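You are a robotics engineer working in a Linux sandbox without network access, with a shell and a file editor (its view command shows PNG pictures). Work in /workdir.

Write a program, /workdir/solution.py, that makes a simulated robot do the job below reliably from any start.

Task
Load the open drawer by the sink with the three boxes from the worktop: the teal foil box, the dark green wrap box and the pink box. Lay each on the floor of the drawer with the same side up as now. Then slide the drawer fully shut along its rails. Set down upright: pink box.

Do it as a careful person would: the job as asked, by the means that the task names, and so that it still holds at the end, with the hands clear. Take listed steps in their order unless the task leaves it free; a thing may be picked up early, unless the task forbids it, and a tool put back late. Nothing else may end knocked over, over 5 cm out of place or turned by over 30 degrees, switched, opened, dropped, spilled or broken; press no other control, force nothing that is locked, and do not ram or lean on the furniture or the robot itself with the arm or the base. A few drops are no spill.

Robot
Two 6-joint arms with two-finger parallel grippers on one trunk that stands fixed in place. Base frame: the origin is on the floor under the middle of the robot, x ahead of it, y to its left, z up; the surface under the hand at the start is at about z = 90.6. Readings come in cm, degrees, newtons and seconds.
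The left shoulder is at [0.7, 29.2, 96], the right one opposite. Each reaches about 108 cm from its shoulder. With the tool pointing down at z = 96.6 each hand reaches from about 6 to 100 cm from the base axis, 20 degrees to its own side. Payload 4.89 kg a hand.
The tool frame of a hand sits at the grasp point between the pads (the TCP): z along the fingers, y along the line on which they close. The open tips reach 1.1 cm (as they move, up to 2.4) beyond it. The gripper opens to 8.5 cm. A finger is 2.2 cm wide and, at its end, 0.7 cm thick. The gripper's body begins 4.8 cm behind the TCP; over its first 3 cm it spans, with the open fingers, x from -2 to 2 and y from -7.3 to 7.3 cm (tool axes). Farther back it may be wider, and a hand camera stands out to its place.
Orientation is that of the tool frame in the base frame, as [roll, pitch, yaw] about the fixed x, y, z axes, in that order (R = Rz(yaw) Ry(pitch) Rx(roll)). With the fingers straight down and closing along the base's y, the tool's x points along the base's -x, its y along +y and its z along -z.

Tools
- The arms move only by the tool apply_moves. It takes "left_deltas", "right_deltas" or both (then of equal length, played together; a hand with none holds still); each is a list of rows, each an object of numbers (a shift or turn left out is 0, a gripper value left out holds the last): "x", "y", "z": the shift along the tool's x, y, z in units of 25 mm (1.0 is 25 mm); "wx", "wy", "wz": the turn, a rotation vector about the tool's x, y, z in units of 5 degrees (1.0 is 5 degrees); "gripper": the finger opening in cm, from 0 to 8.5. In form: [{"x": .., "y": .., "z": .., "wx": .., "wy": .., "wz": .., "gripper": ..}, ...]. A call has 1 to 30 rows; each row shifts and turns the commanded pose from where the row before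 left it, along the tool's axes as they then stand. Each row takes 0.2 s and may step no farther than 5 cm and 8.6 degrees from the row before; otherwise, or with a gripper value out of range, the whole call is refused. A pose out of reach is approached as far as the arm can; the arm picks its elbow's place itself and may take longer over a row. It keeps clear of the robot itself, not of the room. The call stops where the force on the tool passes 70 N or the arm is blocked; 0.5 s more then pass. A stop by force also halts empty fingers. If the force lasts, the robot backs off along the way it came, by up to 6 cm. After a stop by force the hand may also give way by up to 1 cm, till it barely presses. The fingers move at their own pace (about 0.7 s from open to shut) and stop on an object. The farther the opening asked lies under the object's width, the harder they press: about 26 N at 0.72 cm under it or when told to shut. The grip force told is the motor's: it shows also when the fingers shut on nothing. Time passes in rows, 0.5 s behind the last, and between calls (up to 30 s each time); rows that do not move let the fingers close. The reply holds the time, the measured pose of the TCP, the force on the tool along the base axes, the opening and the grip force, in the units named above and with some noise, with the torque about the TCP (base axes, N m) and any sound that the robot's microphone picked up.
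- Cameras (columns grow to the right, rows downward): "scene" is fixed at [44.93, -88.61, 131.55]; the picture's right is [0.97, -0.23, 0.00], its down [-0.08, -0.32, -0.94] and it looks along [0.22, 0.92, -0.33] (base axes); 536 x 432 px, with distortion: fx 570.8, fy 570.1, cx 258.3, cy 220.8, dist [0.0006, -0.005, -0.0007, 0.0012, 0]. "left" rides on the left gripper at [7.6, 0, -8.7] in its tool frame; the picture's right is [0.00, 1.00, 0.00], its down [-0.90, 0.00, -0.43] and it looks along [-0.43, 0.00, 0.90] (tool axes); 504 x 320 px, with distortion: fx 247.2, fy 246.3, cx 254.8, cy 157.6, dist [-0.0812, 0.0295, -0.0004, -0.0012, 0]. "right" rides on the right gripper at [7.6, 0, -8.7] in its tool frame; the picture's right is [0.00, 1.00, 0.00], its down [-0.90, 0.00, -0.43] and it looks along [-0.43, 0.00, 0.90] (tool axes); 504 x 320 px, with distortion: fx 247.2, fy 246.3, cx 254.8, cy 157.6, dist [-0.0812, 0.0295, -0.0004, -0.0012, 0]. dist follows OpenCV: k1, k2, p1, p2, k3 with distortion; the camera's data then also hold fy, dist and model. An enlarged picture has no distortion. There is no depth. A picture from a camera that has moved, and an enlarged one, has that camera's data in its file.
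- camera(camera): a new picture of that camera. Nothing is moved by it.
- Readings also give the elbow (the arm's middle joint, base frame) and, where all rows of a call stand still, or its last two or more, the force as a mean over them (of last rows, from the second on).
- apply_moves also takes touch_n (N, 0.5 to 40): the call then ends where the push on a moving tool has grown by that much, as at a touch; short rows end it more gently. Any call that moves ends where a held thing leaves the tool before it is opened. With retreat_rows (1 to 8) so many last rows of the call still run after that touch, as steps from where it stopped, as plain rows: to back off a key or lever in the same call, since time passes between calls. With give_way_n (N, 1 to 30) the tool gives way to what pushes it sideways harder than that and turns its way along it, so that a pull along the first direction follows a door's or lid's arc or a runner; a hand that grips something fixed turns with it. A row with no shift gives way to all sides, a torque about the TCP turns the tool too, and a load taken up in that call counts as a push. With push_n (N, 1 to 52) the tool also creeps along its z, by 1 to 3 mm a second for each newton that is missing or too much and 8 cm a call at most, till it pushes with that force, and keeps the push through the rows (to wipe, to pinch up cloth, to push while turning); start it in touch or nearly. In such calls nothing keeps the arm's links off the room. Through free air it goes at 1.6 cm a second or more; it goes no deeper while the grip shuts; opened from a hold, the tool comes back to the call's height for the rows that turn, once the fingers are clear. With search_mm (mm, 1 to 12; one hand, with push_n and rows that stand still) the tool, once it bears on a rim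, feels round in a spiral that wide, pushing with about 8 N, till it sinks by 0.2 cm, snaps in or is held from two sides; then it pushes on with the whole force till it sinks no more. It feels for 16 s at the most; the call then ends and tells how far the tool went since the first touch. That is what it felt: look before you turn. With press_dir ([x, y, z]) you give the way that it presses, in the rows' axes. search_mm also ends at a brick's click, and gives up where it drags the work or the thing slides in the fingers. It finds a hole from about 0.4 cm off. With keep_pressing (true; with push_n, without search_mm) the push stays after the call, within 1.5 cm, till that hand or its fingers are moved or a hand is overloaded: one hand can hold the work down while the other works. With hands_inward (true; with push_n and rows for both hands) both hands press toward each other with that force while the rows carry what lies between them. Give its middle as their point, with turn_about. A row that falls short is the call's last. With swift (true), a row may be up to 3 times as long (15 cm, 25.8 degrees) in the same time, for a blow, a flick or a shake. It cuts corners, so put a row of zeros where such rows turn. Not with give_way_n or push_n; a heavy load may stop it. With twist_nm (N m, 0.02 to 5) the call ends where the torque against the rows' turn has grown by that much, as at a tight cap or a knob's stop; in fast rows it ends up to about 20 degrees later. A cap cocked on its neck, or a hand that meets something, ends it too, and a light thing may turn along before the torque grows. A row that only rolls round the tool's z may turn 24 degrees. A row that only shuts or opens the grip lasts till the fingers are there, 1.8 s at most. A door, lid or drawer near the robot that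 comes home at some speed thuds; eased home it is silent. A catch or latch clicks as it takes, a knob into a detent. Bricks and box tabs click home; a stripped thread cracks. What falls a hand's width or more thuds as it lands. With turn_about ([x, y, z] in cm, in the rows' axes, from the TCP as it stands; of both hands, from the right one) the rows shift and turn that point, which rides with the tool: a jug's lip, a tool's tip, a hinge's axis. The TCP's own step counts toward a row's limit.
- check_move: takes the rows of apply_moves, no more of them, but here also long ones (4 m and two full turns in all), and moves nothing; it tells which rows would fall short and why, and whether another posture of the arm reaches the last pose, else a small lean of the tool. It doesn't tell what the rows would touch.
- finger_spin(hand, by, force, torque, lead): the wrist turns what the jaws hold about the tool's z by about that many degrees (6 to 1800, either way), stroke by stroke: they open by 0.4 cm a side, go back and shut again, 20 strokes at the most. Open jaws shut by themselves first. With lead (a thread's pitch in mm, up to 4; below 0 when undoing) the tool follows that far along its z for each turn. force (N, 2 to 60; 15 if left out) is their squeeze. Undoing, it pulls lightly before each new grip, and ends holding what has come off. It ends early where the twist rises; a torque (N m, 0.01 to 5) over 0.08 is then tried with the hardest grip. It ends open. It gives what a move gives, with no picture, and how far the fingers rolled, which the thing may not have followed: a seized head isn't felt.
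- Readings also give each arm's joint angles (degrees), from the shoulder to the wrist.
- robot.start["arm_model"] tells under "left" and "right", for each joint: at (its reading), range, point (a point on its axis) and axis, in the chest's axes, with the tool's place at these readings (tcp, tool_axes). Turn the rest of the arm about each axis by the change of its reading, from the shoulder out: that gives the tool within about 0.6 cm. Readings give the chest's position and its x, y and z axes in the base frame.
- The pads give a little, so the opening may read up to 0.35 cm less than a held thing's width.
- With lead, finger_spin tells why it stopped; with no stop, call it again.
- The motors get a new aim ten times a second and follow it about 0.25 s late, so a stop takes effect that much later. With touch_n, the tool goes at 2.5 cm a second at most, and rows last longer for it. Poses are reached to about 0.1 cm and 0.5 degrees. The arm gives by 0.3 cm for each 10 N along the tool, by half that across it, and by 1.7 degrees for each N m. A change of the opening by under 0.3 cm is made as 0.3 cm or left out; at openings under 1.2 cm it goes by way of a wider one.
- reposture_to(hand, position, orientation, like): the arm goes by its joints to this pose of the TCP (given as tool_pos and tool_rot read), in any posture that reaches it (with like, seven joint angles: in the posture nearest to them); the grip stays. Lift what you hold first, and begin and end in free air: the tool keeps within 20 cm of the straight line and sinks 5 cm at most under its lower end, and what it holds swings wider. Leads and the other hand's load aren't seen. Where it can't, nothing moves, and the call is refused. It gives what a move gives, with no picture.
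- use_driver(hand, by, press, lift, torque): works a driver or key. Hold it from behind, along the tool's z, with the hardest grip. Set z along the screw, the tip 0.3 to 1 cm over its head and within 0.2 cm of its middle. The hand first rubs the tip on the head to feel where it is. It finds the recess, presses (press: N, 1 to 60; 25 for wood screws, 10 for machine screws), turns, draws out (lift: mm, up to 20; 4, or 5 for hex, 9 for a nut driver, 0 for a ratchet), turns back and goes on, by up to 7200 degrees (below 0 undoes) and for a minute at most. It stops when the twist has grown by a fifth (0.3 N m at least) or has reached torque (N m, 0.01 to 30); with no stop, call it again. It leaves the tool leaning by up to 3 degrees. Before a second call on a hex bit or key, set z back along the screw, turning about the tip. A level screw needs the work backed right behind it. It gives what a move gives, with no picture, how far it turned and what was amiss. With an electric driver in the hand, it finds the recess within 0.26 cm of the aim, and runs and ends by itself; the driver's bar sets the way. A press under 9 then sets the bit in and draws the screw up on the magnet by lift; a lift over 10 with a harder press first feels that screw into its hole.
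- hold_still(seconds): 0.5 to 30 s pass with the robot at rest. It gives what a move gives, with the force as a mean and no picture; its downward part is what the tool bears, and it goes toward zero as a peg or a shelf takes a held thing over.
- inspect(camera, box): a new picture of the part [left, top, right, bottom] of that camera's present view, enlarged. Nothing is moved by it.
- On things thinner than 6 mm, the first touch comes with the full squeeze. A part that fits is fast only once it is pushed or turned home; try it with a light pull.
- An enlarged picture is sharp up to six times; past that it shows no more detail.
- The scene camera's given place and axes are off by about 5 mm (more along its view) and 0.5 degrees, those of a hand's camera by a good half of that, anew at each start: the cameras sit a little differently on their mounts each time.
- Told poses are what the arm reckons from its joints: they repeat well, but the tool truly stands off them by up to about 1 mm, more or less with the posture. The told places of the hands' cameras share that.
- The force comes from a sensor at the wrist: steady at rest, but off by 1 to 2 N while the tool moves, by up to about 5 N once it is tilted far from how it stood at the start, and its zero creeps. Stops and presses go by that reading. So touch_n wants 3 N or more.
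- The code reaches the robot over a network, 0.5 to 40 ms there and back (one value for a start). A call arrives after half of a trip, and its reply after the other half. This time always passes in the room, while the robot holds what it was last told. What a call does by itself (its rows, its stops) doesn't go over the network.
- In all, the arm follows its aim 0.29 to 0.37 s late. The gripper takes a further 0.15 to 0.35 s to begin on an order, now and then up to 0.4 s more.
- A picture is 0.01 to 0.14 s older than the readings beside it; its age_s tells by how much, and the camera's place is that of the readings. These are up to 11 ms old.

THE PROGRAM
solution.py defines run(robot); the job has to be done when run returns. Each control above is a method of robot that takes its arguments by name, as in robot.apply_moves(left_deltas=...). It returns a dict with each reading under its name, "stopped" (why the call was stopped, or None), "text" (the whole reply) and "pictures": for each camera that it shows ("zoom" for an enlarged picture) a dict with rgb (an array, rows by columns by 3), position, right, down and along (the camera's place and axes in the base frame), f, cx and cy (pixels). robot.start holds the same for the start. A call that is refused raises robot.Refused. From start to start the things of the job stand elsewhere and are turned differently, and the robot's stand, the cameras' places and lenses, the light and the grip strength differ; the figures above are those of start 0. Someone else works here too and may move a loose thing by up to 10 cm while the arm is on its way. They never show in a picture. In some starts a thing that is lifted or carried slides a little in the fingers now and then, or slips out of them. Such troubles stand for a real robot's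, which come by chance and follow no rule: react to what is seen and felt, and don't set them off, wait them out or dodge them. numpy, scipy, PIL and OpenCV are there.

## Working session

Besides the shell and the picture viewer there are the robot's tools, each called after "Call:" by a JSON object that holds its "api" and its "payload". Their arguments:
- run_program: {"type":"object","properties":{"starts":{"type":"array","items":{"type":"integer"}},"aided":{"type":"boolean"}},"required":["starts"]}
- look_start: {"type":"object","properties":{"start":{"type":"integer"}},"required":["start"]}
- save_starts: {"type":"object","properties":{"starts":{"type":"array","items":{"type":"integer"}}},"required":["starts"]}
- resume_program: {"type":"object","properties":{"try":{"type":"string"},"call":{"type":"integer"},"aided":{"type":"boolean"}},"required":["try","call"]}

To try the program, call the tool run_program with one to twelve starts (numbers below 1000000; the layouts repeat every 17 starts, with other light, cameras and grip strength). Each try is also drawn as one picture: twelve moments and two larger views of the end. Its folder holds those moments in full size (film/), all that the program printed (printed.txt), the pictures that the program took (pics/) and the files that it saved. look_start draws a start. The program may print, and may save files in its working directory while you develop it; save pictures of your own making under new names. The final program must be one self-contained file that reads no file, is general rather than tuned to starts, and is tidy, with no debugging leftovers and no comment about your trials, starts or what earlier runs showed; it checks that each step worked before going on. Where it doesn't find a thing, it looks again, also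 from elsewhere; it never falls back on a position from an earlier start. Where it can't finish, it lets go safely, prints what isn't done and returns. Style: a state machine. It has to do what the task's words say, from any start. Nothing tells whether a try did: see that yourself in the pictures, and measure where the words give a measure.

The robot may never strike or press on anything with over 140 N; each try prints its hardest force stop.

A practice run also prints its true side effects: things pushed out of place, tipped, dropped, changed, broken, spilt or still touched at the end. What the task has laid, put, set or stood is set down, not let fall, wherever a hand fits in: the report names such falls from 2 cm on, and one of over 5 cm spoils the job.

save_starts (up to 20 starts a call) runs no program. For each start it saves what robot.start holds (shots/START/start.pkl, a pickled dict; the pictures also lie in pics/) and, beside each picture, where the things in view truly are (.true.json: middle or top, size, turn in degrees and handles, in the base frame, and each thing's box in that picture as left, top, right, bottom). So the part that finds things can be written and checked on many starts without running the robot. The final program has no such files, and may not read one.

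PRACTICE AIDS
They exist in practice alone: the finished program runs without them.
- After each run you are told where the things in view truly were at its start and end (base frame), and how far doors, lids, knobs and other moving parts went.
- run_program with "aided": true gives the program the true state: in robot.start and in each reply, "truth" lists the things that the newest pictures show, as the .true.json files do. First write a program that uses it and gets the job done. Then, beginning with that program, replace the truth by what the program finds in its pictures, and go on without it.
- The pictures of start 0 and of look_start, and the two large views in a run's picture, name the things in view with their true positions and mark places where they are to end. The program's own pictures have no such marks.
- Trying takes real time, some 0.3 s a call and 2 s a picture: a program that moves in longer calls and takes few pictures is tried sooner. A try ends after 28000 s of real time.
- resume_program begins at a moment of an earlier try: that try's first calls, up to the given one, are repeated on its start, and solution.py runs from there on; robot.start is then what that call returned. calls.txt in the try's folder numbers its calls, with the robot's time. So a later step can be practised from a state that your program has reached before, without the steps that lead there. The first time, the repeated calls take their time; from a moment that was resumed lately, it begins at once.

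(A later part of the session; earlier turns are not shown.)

View /workdir/v/a.png

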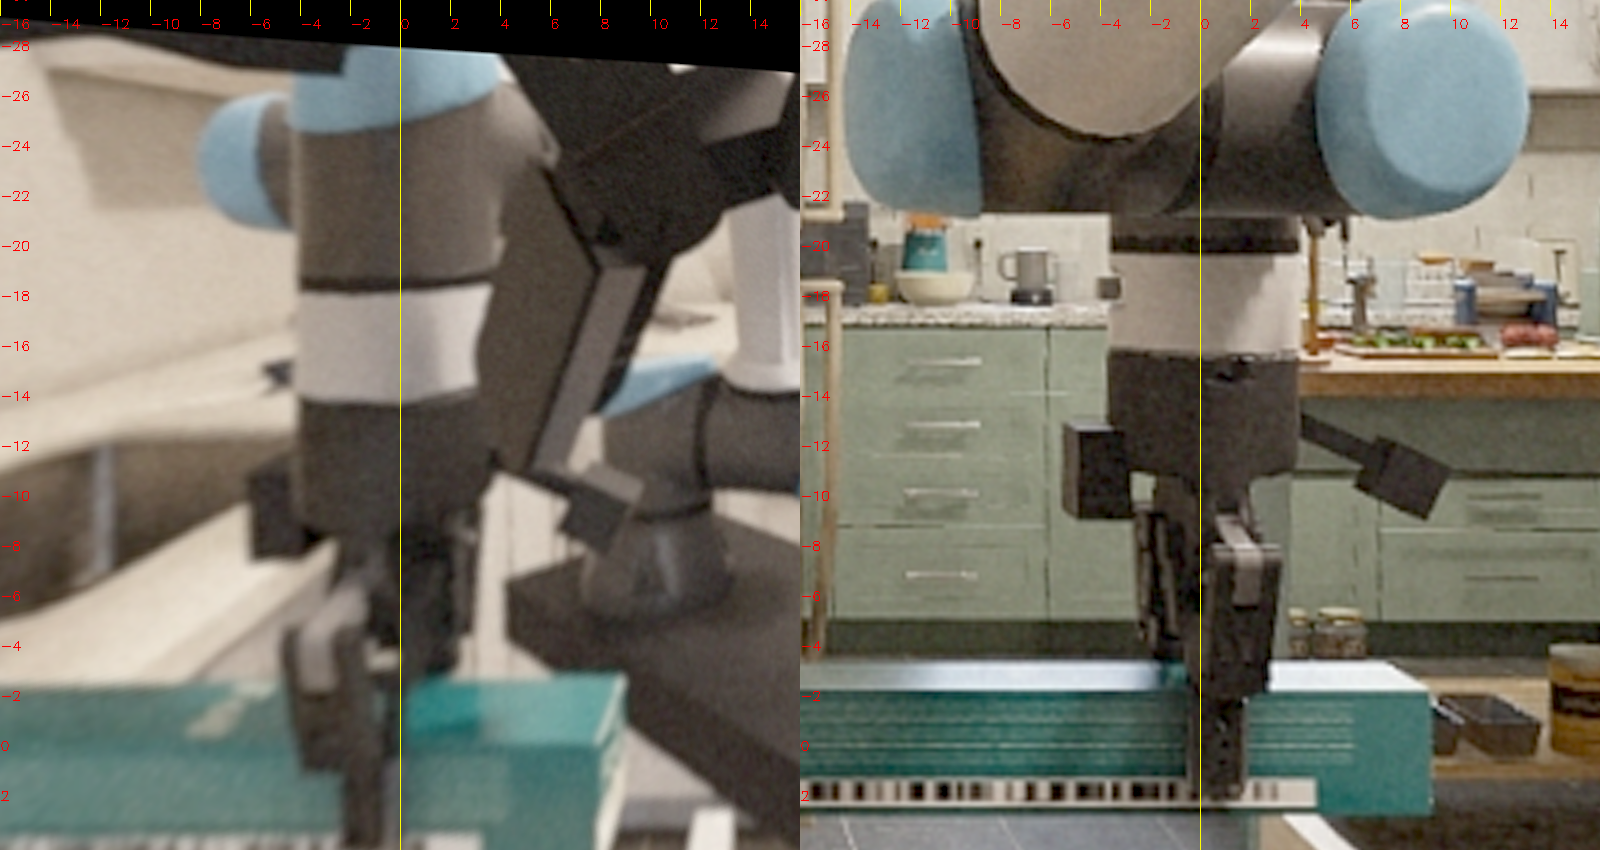

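```bash
cd /workdir && wc -l parts/*.py && cat parts/a_head.py parts/b_view.py parts/c_drawer.py
```

```text
   80 parts/a_head.py
  132 parts/b_view.py
  114 parts/c_drawer.py
  173 parts/d_box.py
   27 parts/e_bowl.py
  136 parts/f_arms.py
  164 parts/g_plan.py
  299 parts/h_job.py
   70 parts/z_dev.py
 1195 total
"""Load the three boxes into the open drawer and slide the drawer shut.

The right hand does the work; the left hand only holds its camera as a second eye.
Things are found by fitting their shapes to the pictures. Lengths are in cm.
"""
import itertools
from collections import Counter
from dataclasses import dataclass
from enum import Enum, auto

import cv2
import numpy as np
from scipy.optimize import least_squares
from scipy.spatial.transform import Rotation

UP = np.array([0.0, 0.0, 1.0])

# Length, width and height of the boxes, in the order in which they are loaded.
BOX_SIZES = {
    "foil box": np.array([31.0, 5.0, 5.0]),
    "wrap box": np.array([31.0, 5.0, 5.0]),
    "pink box": np.array([16.0, 6.0, 8.0]),
}

# The drawer's shape in its own frame: origin in the middle of its floor, x out along
# the rails, y across, z up.
INNER_FRONT, INNER_SIDE = 20.0, 15.0
OUTER_SIDE, RIM, UNDERSIDE = 16.05, 9.9, -0.6
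PANEL_BACK, PANEL_FACE, PANEL_SIDE, PANEL_TOP = 21.1, 23.1, 19.1, 13.6
WORKTOP_UNDERSIDE, WORKTOP = 15.2, 18.2
USUAL_EDGE = -13.5
TOLD_WORKTOP_Z = 90.6


def turn(axis, degrees):
    return Rotation.from_euler(axis, degrees, degrees=True).as_matrix()


def ramp(value, low, high):
    return np.clip((value - low) / (high - low), 0.0, 1.0)


def wrap(degrees, period=360.0):
    return (degrees + period / 2) % period - period / 2


def bearing(vector):
    return float(np.degrees(np.arctan2(vector[1], vector[0])))


@dataclass
class Pose:
    """A place and a set of axes (the matrix's columns)."""
    place: np.ndarray
    axes: np.ndarray

    def out(self, local):
        return np.asarray(local, float) @ self.axes.T + self.place

    def into(self, points):
        return (np.asarray(points, float) - self.place) @ self.axes

    def carry(self, local):
        return Pose(self.out(local.place), self.axes @ local.axes)

    def relative(self, other):
        return Pose(self.into(other.place), self.axes.T @ other.axes)

    def nudged(self, step):
        """Moved along and turned about (degrees) its own axes."""
        return self.carry(Pose(step[:3], Rotation.from_rotvec(step[3:6], degrees=True).as_matrix()))

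    def shifted(self, shift):
        return Pose(self.place + shift, self.axes)

    @property
    def yaw(self):
        return bearing(self.axes[:, 0])


# ---------------------------------------------------------------- pictures

class View:
    """One undistorted picture with its camera's pose and its colour maps."""
    BORDER = 14

    def __init__(self, name, picture, mounts):
        self.name, self.mounts = name, mounts
        self.told = Pose(np.array(picture["position"], float), Rotation.from_matrix(
            np.column_stack([picture["right"], picture["down"], picture["along"]])).as_matrix())
        self.focal = np.array([picture["f"], picture.get("fy", picture["f"])], float)
        self.centre = np.array([picture["cx"], picture["cy"]], float) + self.BORDER
        raw = np.asarray(picture["rgb"], np.float32)
        self.size = np.array(raw.shape[1::-1]) + 2 * self.BORDER
        lens = np.diag([*self.focal, 1.0])
        padded = lens.copy()
        lens[:2, 2], padded[:2, 2] = self.centre - self.BORDER, self.centre
        x, y = cv2.initUndistortRectifyMap(lens, np.array(picture.get("dist", np.zeros(5)), float),
                                           None, padded, tuple(map(int, self.size)), cv2.CV_32FC1)
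        self.seen = ((x >= 0) & (x <= raw.shape[1] - 1)
                     & (y >= 0) & (y <= raw.shape[0] - 1)).astype(np.float32)
        self.rgb = cv2.GaussianBlur(cv2.remap(raw, x, y, cv2.INTER_LINEAR,
                                              borderMode=cv2.BORDER_REPLICATE), (0, 0), 0.7)
        self.maps = self._colour_maps()

    def _colour_maps(self):
        """How much each pixel looks like each material, from 0 to 1."""
        light = self.rgb.mean(axis=2)
        spread = (light + 18) * (285 - light) / 200
        chroma = (self.rgb[..., [0, 2]] - self.rgb[..., 1:2]) / spread[..., None]
        pale = chroma[(light > np.percentile(light, 45)) & (light < 235)][::5]
        grey = np.array([0.17, -0.17], np.float32)
        for radius in (0.17, 0.13, 0.11):
            near = pale[np.linalg.norm(pale - grey, axis=1) < radius]
            if len(near) > 1500:
                grey = np.median(near, axis=0)
        red, blue = np.moveaxis(chroma - grey, 2, 0)
        tint = red + 0.45 * blue
        lit = ramp(light, 14, 28)
        greenish = ramp(-tint, 0.16, 0.32) * lit
        yellowish = ramp(-blue / np.maximum(-tint, 0.1), 0.0, 0.16)
        maps = {
            "foil box": greenish * (1 - yellowish),
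            "wrap box": greenish * yellowish,
            "pink box": ramp(tint, 0.2, 0.36) * ramp(blue, -0.12, -0.04) * lit,
            "wood": ramp(-blue, 0.06, 0.22) * (1 - ramp(np.abs(tint - 0.03), 0.15, 0.25)) * lit,
            "light": np.log(light + 20),
            "dark": 1 - ramp(light, 35, 55),
        }
        return {name: values.astype(np.float32) for name, values in maps.items()}

    @property
    def pose(self):
        return self.told.nudged(self.mounts[self.name])

    def project(self, points, pose=None):
        local = (pose or self.pose).into(points)
        return local[..., :2] / np.maximum(local[..., 2:], 0.5) * self.focal + self.centre

    def on_level(self, pixels, z):
        """Where the rays through these pixels meet the level plane at z."""
        pose = self.pose
        flat = (np.asarray(pixels, float) - self.centre) / self.focal
        rays = np.concatenate([flat, np.ones_like(flat[..., :1])], axis=-1) @ pose.axes.T
        return pose.place + rays * (z - pose.place[2]) / np.minimum(rays[..., 2:], -0.05)

    def find_edges(self, points, tangents, inner, material, reach, contrast):
        """Look across predicted edges for the place where a material ends.

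        `inner` are points on the material's side. Gives the points whose edge was found,
        the pixels of those edges, their normals, and how many points were in the picture.
        """
        pixels = self.project(points)
        along = self.project(points + 0.1 * tangents) - pixels
        along /= np.linalg.norm(along, axis=1, keepdims=True) + 1e-9
        normals = along[:, ::-1] * [1, -1]
        normals *= np.where(np.sum(normals * (pixels - self.project(inner)), 1) < 0, -1, 1)[:, None]
        offsets = np.arange(-reach - 4, reach + 4.1, 0.5)
        lines = pixels[:, None] + offsets[None, :, None] * normals[:, None]

        def profile(image):
            return sum(sample(image, lines + k * along[:, None]) for k in (-1.5, 0, 1.5)) / 3

        seen, amount, colour = profile(self.seen) > 0.99, profile(self.maps[material]), profile(self.rgb)
        step = (amount[:, :-8] - amount[:, 8:]) * (seen[:, :-8] & seen[:, 8:])
        near = np.exp(-0.5 * (offsets[4:-4] / reach) ** 2) * (np.abs(offsets[4:-4]) <= reach)
        best = np.argmax(step * near, axis=1)
        rows = np.arange(len(points))
        window = best[:, None] + 4 + np.arange(-3, 4)
        change = colour[rows[:, None], window + 1] - colour[rows[:, None], window - 1]
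        jump = colour[rows, best + 8] - colour[rows, best]
        slope = np.maximum(np.sum(change * jump[:, None], axis=2), 0)
        weight = np.maximum(slope - 0.5 * slope.max(axis=1, keepdims=True), 0) + 1e-9
        shift = np.sum(weight * offsets[window], axis=1) / weight.sum(axis=1)
        in_picture = seen[:, len(offsets) // 2] & (self.pose.into(points)[:, 2] > 1.5)
        found = in_picture & (step[rows, best] > contrast)
        return found, (pixels + shift[:, None] * normals)[found], normals[found], int(in_picture.sum())


def sample(image, pixels):
    """The image's values at an (n, m, 2) array of pixels; zero outside of it."""
    return cv2.remap(image, np.clip(pixels, -9, 9000).astype(np.float32), None, cv2.INTER_LINEAR)


def edge_points(view, frame, edges, spacing=5.0):
    """Points along (start, end, inward) edges of a frame, evenly spread in the picture."""
    parts = []
    fine = np.linspace(0, 1, 41)[:, None]
    for start, end, inward in edges:
        start, end = np.array(start, float), np.array(end, float)
        pixels = np.clip(view.project(frame.out(start + fine * (end - start))), -5, view.size + 5)
        run = np.append(0, np.cumsum(np.linalg.norm(np.diff(pixels, axis=0), axis=1) + 1e-6))
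        count = int(np.clip(run[-1] / spacing, 2, 24))
        share = np.interp((np.arange(count) + 0.5) / count * run[-1], run, fine[:, 0])
        local = start + share[:, None] * (end - start)
        tangent = (end - start) / np.linalg.norm(end - start)
        parts.append(np.stack([local, np.tile(tangent, (count, 1)), local + 0.2 * np.array(inward)]))
    local, tangents, inner = np.concatenate(parts, axis=1)
    return local, tangents @ frame.axes.T, frame.out(inner)


def climb(score, guesses, spread, rng, rounds=14, keep=24, brood=14):
    """The best parameters near these guesses, by a shrinking random search."""
    scores = score(guesses)
    for k in range(rounds):
        best = np.argsort(-scores)[:keep]
        young = np.repeat(guesses[best], brood, axis=0)
        young += rng.normal(size=young.shape) * spread * 0.82 ** k
        guesses, scores = np.vstack([guesses[best], young]), np.append(scores[best], score(young))
    return guesses[np.argmax(scores)], float(scores.max())


# ---------------------------------------------------------------- the drawer

@dataclass
class Drawer:
    pose: Pose
    edge: float = USUAL_EDGE    # x of the worktop's front edge in the drawer's frame

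    @property
    def worktop_z(self):
        return self.pose.place[2] + WORKTOP


def find_drawer(views, rng):
    """A rough pose: a wooden rectangle with a bright panel at the robot's end, or None."""
    def grid(xs, ys, z):
        return np.array([[x, y, z] for x in xs for y in ys], float)

    along, across = np.linspace(-8, 17, 7), np.linspace(-14, 14, 7)
    flank = np.array([-21, -18, 18, 21])
    template = [("wood", 1.0, grid(np.linspace(-11, 18, 7), across, RIM)),
                ("wood", -0.6, grid(along, flank, RIM)),
                ("wood", -0.3, grid([-16, -19], across, WORKTOP)),
                ("wood", -0.3, grid([22.2, 26, 29], across, PANEL_TOP)),
                ("light", 0.25, grid([22.2], across * 1.2, PANEL_TOP)),
                ("light", 0.25, grid([-16], across * 1.2, WORKTOP)),
                ("light", -0.5, grid([25, 30, 33], across * 1.2, PANEL_TOP))]
    floor = TOLD_WORKTOP_Z - WORKTOP

    def score(guesses):
        axes = Rotation.from_euler("z", guesses[:, 2:], degrees=True).as_matrix()
        places = np.column_stack([guesses[:, :2], np.full(len(guesses), floor)])
        total = np.zeros(len(guesses))
        for material, weight, local in template:
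            points = places[:, None] + local @ axes.transpose(0, 2, 1)
            amount, seen = 0.0, 1.0
            for view in views:
                pixels = view.project(points)
                usual = 0.0 if material == "wood" else np.median(view.maps[material])
                amount += sample((view.maps[material] - usual) * view.seen, pixels).sum(axis=1)
                seen += np.maximum(sample(view.seen, pixels), 0.5).sum(axis=1)
            total += weight * amount / seen
        opens_away = np.sum(axes[:, :, 0] * places, axis=1) > 0
        return total - opens_away

    spots = np.vstack([view.on_level(np.argwhere(view.maps["wood"] * view.seen > 0.8)[:, ::-1], floor + RIM)
                       for view in views])
    if len(spots) < 2000:
        return None
    guesses = np.column_stack([spots[rng.integers(len(spots), size=5000), :2], rng.uniform(0, 360, 5000)])
    best, quality = climb(score, guesses, np.array([3.0, 3.0, 8.0]), rng, keep=40)
    return Drawer(Pose(np.array([best[0], best[1], floor]), turn("z", best[2]))) if quality > 0.45 else None


def drawer_edges(drawer, eye):
    """The drawer's clear edges from this eye: (material, follows the worktop, edges)."""
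    eye = drawer.pose.into(eye)
    walls = []
    for side in (-1, 1):
        z = RIM if side * eye[1] < OUTER_SIDE else UNDERSIDE
        walls.append(((drawer.edge + 5, side * OUTER_SIDE, z), (16, side * OUTER_SIDE, z), (0, -side, 0)))
    panel = [((x, -PANEL_SIDE + 1, PANEL_TOP), (x, PANEL_SIDE - 1, PANEL_TOP), (inward, 0, 0))
             for x, inward in ((PANEL_BACK, 1), (PANEL_FACE, -1))]
    panel += [((PANEL_BACK + 0.5, y, PANEL_TOP), (PANEL_FACE - 0.5, y, PANEL_TOP), (0, -np.sign(y), 0))
              for y in (-PANEL_SIDE, PANEL_SIDE)]
    z = WORKTOP_UNDERSIDE if eye[0] > drawer.edge else WORKTOP
    brink = [((drawer.edge, -11, z), (drawer.edge, 11, z), (1, 0, 0))]
    return [("wood", False, walls), ("light", False, panel), ("wood", True, brink)]


def fit_drawer(drawer, views, mounts, reaches=(12, 6, 3, 2)):
    """Fit the drawer's edges in all views, and with them the cameras' true mounts.

    Gives the drawer and the share of the edges looked for that lie where it puts them.
    """
    names = sorted({view.name for view in views})
    slack = np.array([0.3, 0.3, 0.3, 0.3, 0.3, 0.3])
    for reach in reaches:
        marks, sought = [], 0
        for view in views:
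            for material, on_worktop, edges in drawer_edges(drawer, view.pose.place):
                local, tangents, inner = edge_points(view, drawer.pose, edges)
                found, pixels, normals, count = view.find_edges(
                    drawer.pose.out(local), tangents, inner, material, reach, 0.2)
                marks.append((view, on_worktop, local[found], pixels, normals))
                sought += count

        def unpack(x):
            moved = Drawer(drawer.pose.nudged(np.array([*x[:3], 0, 0, x[3]])), drawer.edge + x[4])
            return moved, dict(zip(names, x[5:].reshape(-1, 6)))

        def misses(x):
            moved, mount = unpack(x)
            eyes = {id(view): view.told.nudged(mount[view.name]) for view in views}
            return np.concatenate([np.sum(normals * (view.project(
                moved.pose.out(local + [x[4] * on_worktop, 0, 0]), eyes[id(view)]) - pixels), axis=1)
                for view, on_worktop, local, pixels, normals in marks])

        def residuals(x):
            height = unpack(x)[0].worktop_z - TOLD_WORKTOP_Z
            return np.concatenate([0.5 * soften(misses(x), reach / 3), x[:5] / 10, [height / 1.5],
                                   (x[5:].reshape(-1, 6) / slack).ravel()])

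        x = least_squares(residuals, np.concatenate([np.zeros(5), *(mounts[n] for n in names)]), max_nfev=12).x
        share = np.sum(np.abs(misses(x)) < 1.2) / max(sought, 1)
        drawer, mount = unpack(x)
        mounts.update(mount)
    return drawer, share


def soften(misses, scale):
    """Residuals under which far outliers lose their pull."""
    return misses / np.sqrt(1 + (misses / scale) ** 2)
```

```bash
cd /workdir && cat parts/d_box.py parts/e_bowl.py
```

```text
# ---------------------------------------------------------------- the boxes

def cuboid_edges():
    """A unit cuboid's edges as (start, end, normal of one face, normal of the other)."""
    edges = []
    for axis, first, second in itertools.product(range(3), (-1, 1), (-1, 1)):
        one, other = first * np.eye(3)[(axis + 1) % 3], second * np.eye(3)[(axis + 2) % 3]
        along = np.cross(one, other)
        edges.append((one + other - along, one + other + along, one, other))
    return np.array(edges)


CUBOID = cuboid_edges()
BEVEL = 0.12    # the rounded edges make a box look smaller by this much on every side

# How far a box may be from a guess: along its x, y, z and about them.
RESTING = np.array([5.0, 5.0, 0.08, 0.2, 0.2, 15.0])
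GRIPPED = np.array([4.0, 0.15, 1.5, 0.7, 8.0, 1.0])
ADRIFT = np.array([5.0, 3.0, 3.0, 15.0, 15.0, 15.0])


class Silhouette:
    """Rates poses of a box by how well its outline covers its colour in one view."""
    NODES, WEIGHTS = np.polynomial.legendre.leggauss(18)

    def __init__(self, view, name):
        self.view, self.eye, self.half = view, view.pose, BOX_SIZES[name] / 2 - BEVEL
        colour = cv2.morphologyEx(view.maps[name], cv2.MORPH_CLOSE, np.ones((5, 5))) * view.seen
        hiding = np.maximum.reduce([view.maps[other] for other in (*BOX_SIZES, "dark")] + [colour])
        self.mass = float(colour.sum())
        self.sums = np.cumsum(np.dstack([colour, (1 - hiding) * view.seen]), axis=1, dtype=np.float32)

    def cover(self, places, axes):
        """The colour and the bare background inside each outline, summed round its border."""
        view, eye = self.view, self.eye
        towards = np.einsum("ni,nij->nj", eye.place - places, axes)
        faces = [towards @ CUBOID[:, k].T > np.abs(CUBOID[:, k]) @ self.half for k in (2, 3)]
        sense = faces[1].astype(float) - faces[0]
        outline = np.argsort(-np.abs(sense), axis=1)[:, :6]
        sense = np.take_along_axis(sense, outline, axis=1)
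        ends = [eye.into(places[:, None] + (CUBOID[outline, k] * self.half) @ axes.transpose(0, 2, 1))
                for k in (0, 1)]
        low, high = np.zeros_like(sense), np.ones_like(sense)
        for row, sign in ((0, 1), (view.size[1] - 1, -1)):
            start, end = (sign * (p[..., 1] * view.focal[1] + p[..., 2] * (view.centre[1] - row)) for p in ends)
            cut = start / np.where(start == end, 1e-9, start - end)
            low = np.where(start < 0, np.maximum(low, np.where(end < 0, 1, cut)), low)
            high = np.where(end < 0, np.minimum(high, np.where(start < 0, 0, cut)), high)
        first, last = (p[..., :2] / np.maximum(p[..., 2:], 0.05) * view.focal + view.centre for p in
                       (ends[0] + t[..., None] * (ends[1] - ends[0]) for t in (low, high)))
        pixels = first[:, :, None] + (self.NODES[:, None] + 1) / 2 * (last - first)[:, :, None]
        pixels[..., 0] = np.clip(pixels[..., 0], 0, view.size[0] - 1)
        values = sample(self.sums, pixels.reshape(len(places), -1, 2)).reshape(len(places), 6, -1, 2)
        rise = sense * (high > low) * (last - first)[..., 1]
        return np.maximum(np.einsum("ne,nec->cn", rise, self.WEIGHTS @ values / 2), 0)

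    def rate(self, places, axes):
        colour, bare = self.cover(places, axes)
        return colour / (self.mass + 0.6 * bare + 60)


def silhouettes(name, views):
    """The box's silhouettes in those views that show some of its colour."""
    shapes = [Silhouette(view, name) for view in views]
    return [shape for shape in shapes if shape.mass > 120]


def search_box(shapes, frame, guesses, spread, rng, rounds=16, pull=0.0):
    """The best pose near guesses of (x, y, z, roll, pitch, yaw) in a frame, and its rating.

    `pull` is the rating that a centimetre away from the frame's origin costs.
    """
    def poses(rows):
        return frame.out(rows[:, :3]), frame.axes @ Rotation.from_euler("xyz", rows[:, 3:], degrees=True).as_matrix()

    def score(rows):
        places, axes = poses(rows)
        rating = np.mean([shape.rate(places, axes) for shape in shapes], axis=0)
        return rating - pull * np.linalg.norm(rows[:, :3], axis=1)

    best, rating = climb(score, guesses, np.array(spread, float), rng, rounds)
    places, axes = poses(best[None])
    return Pose(places[0], axes[0]), rating


def scatter_guesses(shapes, name, frame, z, rng, count=1500):
    """Level guesses at this height of a frame, wherever the box's colour shows."""
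    spots = []
    for shape in shapes:
        pixels = np.argwhere(shape.view.maps[name] * shape.view.seen > 0.2)[:, ::-1]
        chosen = pixels[rng.integers(len(pixels), size=count // len(shapes))]
        spots.append(frame.into(shape.view.on_level(chosen, frame.place[2] + z)))
    spots = np.vstack(spots)
    spots[:, :2] += rng.normal(size=(len(spots), 2)) * 1.5
    return np.column_stack([spots[:, :2], np.tile([z, 0, 0], (len(spots), 1)), rng.uniform(0, 360, len(spots))])


def outline_edges(name, pose, eye):
    """The box's outline from this eye, without the lower edges along pale labels."""
    half, towards = BOX_SIZES[name] / 2 - BEVEL, pose.into(eye)
    edges = []
    for start, end, one, other in CUBOID:
        shown = [towards @ normal > np.abs(normal) @ half for normal in (one, other)]
        if shown[0] == shown[1]:
            continue
        start, end, inward = start * half, end * half, -(one + other)
        if name == "pink box" or start[2] > 0 or end[2] > 0:
            edges.append((start, end, inward))
        elif start[1] == end[1]:
            edges += [(start, start + 0.17 * (end - start), inward), (end, end + 0.17 * (start - end), inward)]
    return edges


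def fit_box(name, guess, views, slack, reaches=(6, 3, 2)):
    """Fit the box's outline to the edges in all views; gives the pose and the share of it found."""
    step = np.zeros(6)
    for reach in reaches:
        pose, marks, sought = guess.nudged(step), [], 0
        for view in views:
            edges = outline_edges(name, pose, view.pose.place)
            if not edges:
                continue
            nearness = np.clip(30 / np.linalg.norm(view.pose.place - pose.place), 1, 3)
            local, tangents, inner = edge_points(view, pose, edges, spacing=4 * nearness)
            found, pixels, normals, count = view.find_edges(
                pose.out(local), tangents, inner, name, round(reach * nearness), 0.3)
            marks.append((view, view.pose, local[found], pixels, normals / nearness))
            sought += count

        def misses(x):
            moved = guess.nudged(x)
            return np.concatenate([np.sum(normals * (view.project(moved.out(local), eye) - pixels), axis=1)
                                   for view, eye, local, pixels, normals in marks])

        step = least_squares(lambda x: np.append(0.7 * soften(misses(x), reach / 3), x / slack), step, max_nfev=15).x
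    return guess.nudged(step), np.sum(np.abs(misses(step)) < 1.3) / max(sought, 1)


@dataclass
class Sighting:
    pose: Pose
    rating: float   # how well its silhouette covers the box's colour
    share: float    # how much of its outline lies on edges

    @property
    def sure(self):
        return self.rating > 0.62 and self.share > 0.3


def sight_anywhere(name, views, drawer, rng):
    """The box lying on the worktop or on the drawer's floor, wherever it shows best; or None."""
    shapes = silhouettes(name, views)
    if not shapes:
        return None
    found = [search_box(shapes, drawer.pose, scatter_guesses(
        shapes, name, drawer.pose, level + BOX_SIZES[name][2] / 2, rng), [2, 2, 0, 0, 0, 6], rng)
        for level in (WORKTOP, 0.0)]
    pose, rating = max(found, key=lambda pair: pair[1])
    pose, share = fit_box(name, pose, views, RESTING)
    return Sighting(pose, rating, share)


def sight_near(name, views, guess, spread, slack, rng):
    """The box within about `spread` (x, y, z, roll, pitch, yaw) of a guess; or None."""
    shapes = silhouettes(name, views)
    if not shapes:
        return None
    guesses = rng.normal(size=(900, 6)) * spread * rng.uniform(0.1, 1.3, (900, 1))
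    pose, rating = search_box(shapes, guess, guesses, 0.4 * np.array(spread), rng, pull=0.001)
    pose, share = fit_box(name, pose, views, slack)
    return Sighting(pose, rating, share)


# ---------------------------------------------------------------- the bowl

BOWL_RADIUS, BOWL_HEIGHT = 7.0, 4.2


def find_bowl(views, drawer):
    """The middle of the bowl's round rim on the worktop, and how clearly it shows."""
    cell = 0.25
    xs, ys = np.arange(drawer.edge - 42, drawer.edge + 2, cell), np.arange(-42, 42, cell)
    level = drawer.pose.out(np.dstack([*np.meshgrid(xs, ys), np.full((len(ys), len(xs)), WORKTOP + BOWL_HEIGHT)]))
    offsets = np.arange(-32, 33) * cell
    spokes = offsets[None] + 1j * offsets[:, None]
    ring = (np.abs(np.abs(spokes) - (BOWL_RADIUS - 0.3)) < 0.5) * np.exp(2j * np.angle(spokes))
    ring /= np.abs(ring).sum()
    roundness = 0.0
    for view in views:
        pixels = view.project(level)
        light = cv2.GaussianBlur(sample(view.maps["light"], pixels), (0, 0), 0.8)
        slope = np.gradient(light, axis=1) + 1j * np.gradient(light, axis=0)
        usable = cv2.erode(sample(view.seen, pixels), np.ones((7, 7)))
        grain = usable * slope ** 2 / (np.abs(slope) ** 2 + 0.015 ** 2)
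        roundness += sum(cv2.filter2D(part(grain), -1, part(ring), borderType=cv2.BORDER_CONSTANT)
                         for part in (np.real, np.imag))
    best = np.unravel_index(np.argmax(roundness), roundness.shape)
    return level[best] - UP * BOWL_HEIGHT / 2, float(roundness[best])
```

```bash
cd /workdir && cat parts/f_arms.py parts/g_plan.py
```

```text
# ---------------------------------------------------------------- the arms

class Interrupted(Exception):
    """A move did not end as it was meant to."""


CAMERA_IN_TOOL = np.array([7.6, 0.0, -8.7])
MID_AZIMUTH = 195.0     # the wrist rolls about half a turn either way from here


def pointing(azimuth, lean=0.0):
    """Tool axes with the fingers down and the camera on the side of this azimuth.

    A positive lean brings the wrist over to the camera's side.
    """
    return turn("z", azimuth) @ turn("y", lean) @ turn("x", 180)


def aiming(eye, target, above_fingers):
    """The tool pose whose camera, at `eye`, sees the target so many degrees above the tool's z."""
    back = eye - target
    axes = pointing(bearing(back), np.degrees(np.arctan2(np.hypot(*back[:2]), back[2])) - above_fingers)
    return Pose(eye - axes @ CAMERA_IN_TOOL, axes)


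def between(first, last, share):
    """The pose part of the way between two, turning the way that the wrist can."""
    swing = wrap(last.yaw - MID_AZIMUTH) - wrap(first.yaw - MID_AZIMUTH)
    tilt = Rotation.from_matrix((turn("z", swing) @ first.axes).T @ last.axes).as_rotvec()
    return Pose(first.place + share * (last.place - first.place),
                turn("z", share * swing) @ first.axes @ Rotation.from_rotvec(share * tilt).as_matrix())


def angle_between(first, last):
    return float(np.degrees(Rotation.from_matrix(first.axes.T @ last.axes).magnitude()))


def rows_along(path, pace, eased):
    """Rows that lead through these poses, at most `pace` cm or 8 degrees each."""
    efforts = [max(np.linalg.norm(b.place - a.place) / pace,
                   16 * angle_between(a, between(a, b, 1 / 16)) / 8, 1e-3) for a, b in zip(path, path[1:])]
    marks = np.append(0, np.cumsum(efforts))
    count = int(np.ceil(marks[-1])) + 2 * eased
    speeds = np.minimum(1, 0.35 * np.minimum(1 + np.arange(count), count - np.arange(count))) if eased else np.ones(count)
    rows, here = [], path[0]
    for done in np.interp(np.cumsum(speeds) / speeds.sum() * marks[-1], marks, np.arange(len(path))):
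        leg = min(int(done), len(efforts) - 1)
        there = between(path[leg], path[leg + 1], done - leg)
        step, here = here.relative(there), there
        values = [*step.place / 2.5, *Rotation.from_matrix(step.axes).as_rotvec(degrees=True) / 5]
        rows.append(dict(zip(("x", "y", "z", "wx", "wy", "wz"), map(float, values))))
    return rows


class Arms:
    """Moves, readings and pictures of the two hands."""

    def __init__(self, robot):
        self.robot, self.readings = robot, dict(robot.start)
        self.mounts = {hand: np.zeros(6) for hand in ("left", "right")}
        self.clicked = False

    def tool(self, hand="right"):
        return Pose(np.array(self.readings[f"{hand}_tool_pos"], float),
                    turn("xyz", self.readings[f"{hand}_tool_rot"]))

    @property
    def gap(self):
        return self.readings["right_finger_gap"]

    def holds(self, width):
        return abs(self.gap - width) < 0.5 and self.readings["right_finger_force"] > 3

    def _play(self, hand, rows, **options):
        """Play rows; gives the reason of a stop, or None."""
        for first in range(0, len(rows), 30):
            reply = self.robot.apply_moves(**{f"{hand}_deltas": rows[first:first + 30]}, **options)
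            self.readings.update(reply)
            self.clicked |= "click" in str(reply.get("heard"))
            if reply["stopped"]:
                return reply["stopped"]
        return None

    def move(self, *path, hand="right", pace=4.0, opening=None):
        """Go through these poses in free air and come to rest in the last."""
        rows = rows_along([self.tool(hand), *path], pace, eased=True) + [{"x": 0.0}]
        if opening is not None:
            rows[0]["gripper"] = opening
        stop = self._play(hand, rows)
        if stop:
            raise Interrupted(stop)
        tool = self.tool(hand)
        if np.linalg.norm(tool.place - path[-1].place) > 1.0 or angle_between(tool, path[-1]) > 4:
            raise Interrupted(f"the {hand} hand fell short of its goal")

    def feel(self, goal, newtons, pace):
        """Go towards a pose until something is touched; tells whether it was."""
        stop = self._play("right", rows_along([self.tool(), goal], pace, eased=False), touch_n=newtons)
        if stop and "as much as was asked" not in stop:
            raise Interrupted(stop)
        return bool(stop)

    def grip(self, opening):
        self._play("right", [{"gripper": float(np.clip(opening, 0, 8.5))}, {"x": 0.0}, {"x": 0.0}])
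        if abs(self.gap - opening) > 0.5:
            self.readings.update(self.robot.hold_still(seconds=0.6))

    def look(self, *hands):
        return [View(hand, self.robot.camera(camera=hand)["pictures"][hand], self.mounts) for hand in hands]


class Reach:
    """How far the right arm has to stretch for a tool pose, from the arm's model."""

    def __init__(self, start):
        model = start["arm_model"]["right"]
        points, axes = np.array(model["point"], float), np.array(model["axis"], float)

        def across(first, last, axis):
            return np.linalg.norm(np.cross(points[last] - points[first], axes[axis]))

        self.base = points[0] @ np.array(start["chest axes"], float) + start["chest position"]
        self.span = across(1, 3, 1) + across(3, 4, 1)
        self.aside = (points[5] - points[0]) @ axes[1]
        self.knuckle = across(5, 6, 6)
        self.hand = (np.array(model["tcp"]) - points[5]) @ axes[6]

    def allows(self, tool):
        wrist = tool.out([0, 0, -self.hand]) - self.base
        heading = np.arctan2(wrist[1], wrist[0]) - np.arcsin(min(self.aside / np.hypot(*wrist[:2]), 1))
        normal = np.array([-np.sin(heading), np.cos(heading), 0])
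        outward = np.cross(tool.axes[:, 2], normal)
        forearm_end = wrist - self.aside * normal - self.knuckle * outward / np.linalg.norm(outward)
        return np.linalg.norm(forearm_end) < 0.98 * self.span


# ---------------------------------------------------------------- planning

GRIP_DEPTH = 1.8        # of the TCP under a box's top
HOVER = 5.5             # over a grasp: the fingertips are then clear of the box
CARRY_HEIGHT = 2.0      # of a box's foot over the worktop


@dataclass
class Solid:
    """A cuboid, widened by `radius` in its own x and y."""
    pose: Pose
    half: np.ndarray
    radius: float = 0.0

    def distance(self, points):
        beyond = np.abs(self.pose.into(points)) - self.half
        sideways = np.linalg.norm(np.maximum(beyond[..., :2], 0), axis=-1) - self.radius
        return np.hypot(np.maximum(sideways, 0), np.maximum(beyond[..., 2], 0))


def clearance(points, solids):
    return min([float(solid.distance(points).min()) for solid in solids], default=99.0)


def furniture(drawer):
    """The worktop and the drawer's floor, walls and panel."""
    def block(low, high):
        low, high = np.array(low, float), np.array(high, float)
        return Solid(Pose(drawer.pose.out((low + high) / 2), drawer.pose.axes), np.abs(high - low) / 2)

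    return [block((drawer.edge - 60, -150, WORKTOP_UNDERSIDE), (drawer.edge, 150, WORKTOP)),
            block((drawer.edge - 60, -150, -20), (-INNER_FRONT, 150, WORKTOP)),
            block((-INNER_FRONT, -OUTER_SIDE, -5), (PANEL_BACK, OUTER_SIDE, 0)),
            block((INNER_FRONT, -OUTER_SIDE, 0), (PANEL_BACK, OUTER_SIDE, RIM)),
            block((PANEL_BACK, -PANEL_SIDE, -5), (PANEL_FACE, PANEL_SIDE, PANEL_TOP)),
            *(block((-INNER_FRONT, side * INNER_SIDE, 0), (PANEL_BACK, side * OUTER_SIDE, RIM)) for side in (-1, 1))]


def box_points(name):
    """Points along a box's edges, in its own frame."""
    shares = np.linspace(0, 1, 17)[:, None, None]
    return (CUBOID[:, 0] + shares * (CUBOID[:, 1] - CUBOID[:, 0])).reshape(-1, 3) * BOX_SIZES[name] / 2


def hand_points(opening):
    """Points on the fingers, the gripper's body and its camera, in the tool's frame."""
    tip, pad = np.interp(opening, [0, 5, 7, 8.5], [2.4, 2.1, 1.6, 1.1]), opening / 2
    knuckle = np.interp(opening, [0, 8.5], [6.2, 7.3])
    profile = [(1.1, pad, tip), (1.1, pad + 0.7, tip), (1.1, pad + 1.0, tip - 1.8), (1.1, pad + 1.5, tip - 3.8),
               (1.5, pad + 2.4, -3.3), (2, knuckle, -5), (2, knuckle, -7.8), (2, 0, -4.8),
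               (3.2, 3.2, -10), (3.2, 3.2, -14), (4.5, 0, -10), (4.5, 0, -14), (4, 4, -20)]
    points = [(a * x, b * y, z) for x, y, z in profile for a in (-1, 0, 1) for b in (-1, 1)]
    return np.vstack([points, CAMERA_IN_TOOL + 1.5 * CUBOID[:, 0]])


def facing(pose, azimuth):
    """The same box with its x on the side of this azimuth."""
    return pose if abs(wrap(pose.yaw - azimuth)) <= 90 else Pose(pose.place, pose.axes @ turn("z", 180))


@dataclass
class Grasp:
    tool: Pose
    opening: float
    offset: float   # along the box from its middle
    lean: float

    @property
    def balanced(self):
        return abs(self.offset) <= 2.5 and self.lean == 0


def plan_grasp(name, box, solids, reach):
    """The grasp nearest to the box's middle for which there is room and reach; or None."""
    length, width, height = BOX_SIZES[name]
    best, least = None, np.inf
    for offset, lean, spare in itertools.product(
            np.arange(-(length // 2) + 1, length // 2), (0, 10, 20), (2.5, 1.4)):
        cost = abs(offset) + 0.3 * lean + (2.5 - spare)
        tool = box.carry(Pose(np.array([offset, 0, height / 2 - GRIP_DEPTH]), pointing(0, lean)))
        if cost >= least or not reach.allows(tool.shifted(UP * HOVER)):
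            continue
        opening = min(width + spare, 8.5)
        points = tool.out(np.vstack([hand_points(opening), hand_points(width)]))
        points = points + UP * np.arange(0, 20, 1.5)[:, None, None]
        room = clearance(points, solids)
        cost += 6 * max(0.8 - room, 0)
        if room > 0.15 and cost < least:
            best, least = Grasp(tool, opening, offset, lean), cost
    return best


def sweep(points, path, steps=10):
    """Where these points of a body pass on its way through the poses."""
    return np.vstack([between(a, b, share).out(points)
                      for a, b in zip(path, path[1:]) for share in np.linspace(0, 1, steps + 1)[1:]])


def passes(name, path, solids, room=1.0):
    """Whether a box keeps this room from every solid on its way, or as much as it has at first."""
    points = box_points(name)
    swept, first = sweep(points, path), path[0].out(points)
    return all(solid.distance(swept).min() > max(min(room, solid.distance(first).min() - 0.15), 0) - 1e-6
               and (solid.distance(swept).min() > 0 or solid.distance(first).min() < 0.15) for solid in solids)


def plan_slide(name, box, held, drawer, loose, reach):
    """A way along the worktop to a place where the box can be taken by its middle; or None."""
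    here, fixed = drawer.pose.into(box.place), furniture(drawer)
    places = [np.array([x, y, here[2]]) for x in drawer.edge - np.arange(6, 15, 1.5) for y in np.arange(-16, 16.1, 2)]
    for place in sorted(places, key=lambda p: np.abs(p - here).sum()):
        there = Pose(drawer.pose.out(place), box.axes)
        middle = there.carry(Pose(UP * (BOX_SIZES[name][2] / 2 - GRIP_DEPTH), pointing(0)))
        if (not reach.allows(middle.shifted(UP * 2 * HOVER))
                or clearance(there.out(box_points(name)), loose) < 2.8
                or clearance(there.carry(held_tool(held)).out(hand_points(8.5)), loose + fixed[:1]) < 0.2):
            continue
        for corner in ([place[0], here[1]], place[:2], [here[0], place[1]]):
            path = [box, Pose(drawer.pose.out([*corner, here[2]]), box.axes), there]
            if passes(name, path, loose):
                return path[1:]
    return None


def held_tool(held):
    """The tool's pose in the frame of the box that it holds."""
    return held.relative(Pose(np.zeros(3), np.eye(3)))


def plan_place(name, drawer, loose):
    """Where in the drawer the box goes: the long ones along its sides, the pink one between them."""
    length, width, height = BOX_SIZES[name]
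    midway = (drawer.edge + INNER_FRONT) / 2
    wished = {"foil box": 7.3, "wrap box": -7.3, "pink box": 0.0}[name]
    play = max((INNER_FRONT - drawer.edge - length) / 2 - 2, 0)
    tool = Pose(UP * (height / 2 - GRIP_DEPTH), pointing(0))
    points = np.vstack([box_points(name), tool.out(hand_points(width + 1.0))])

    def worth(spot):
        room = clearance(drawer.pose.out(points + [*spot, height / 2]), loose)
        return 30 * min(room, 0.6) - abs(spot[0] - midway) - abs(spot[1] - wished)

    spots = itertools.product(midway + np.unique(np.linspace(-play, play, 7)), np.linspace(-7.3, 7.3, 37))
    return Pose(drawer.pose.out([*max(spots, key=worth), height / 2]), drawer.pose.axes)


def plan_carry(name, box, place, drawer, loose):
    """A low way from the worktop to above a place, with the box's middle never over the bare floor."""
    here, there = drawer.pose.into(box.place), drawer.pose.into(place.place)
    front, lane = max(here[0], drawer.edge - 7), np.clip(here[1], -9, 9)
    for height, corners, (begin, end) in itertools.product(
            (CARRY_HEIGHT, BOWL_HEIGHT + 1.5, 10.0),
            ([(here[0], lane)], [(front, lane)], [(front, here[1]), (front, lane)]),
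            ((0.05, 0.55), (0.25, 0.75), (0.5, 1.0))):
        z = WORKTOP + height + BOX_SIZES[name][2] / 2
        path = [Pose(drawer.pose.out([*spot, z]), box.axes) for spot in (here[:2], *corners)]
        last = Pose(drawer.pose.out([*there[:2], z]), place.axes)
        path += [Pose(between(path[-1], last, share).place, axes) for share, axes in
                 ((begin, box.axes), (end, place.axes), (1.0, place.axes))]
        if passes(name, path, loose):
            break
    return path
```

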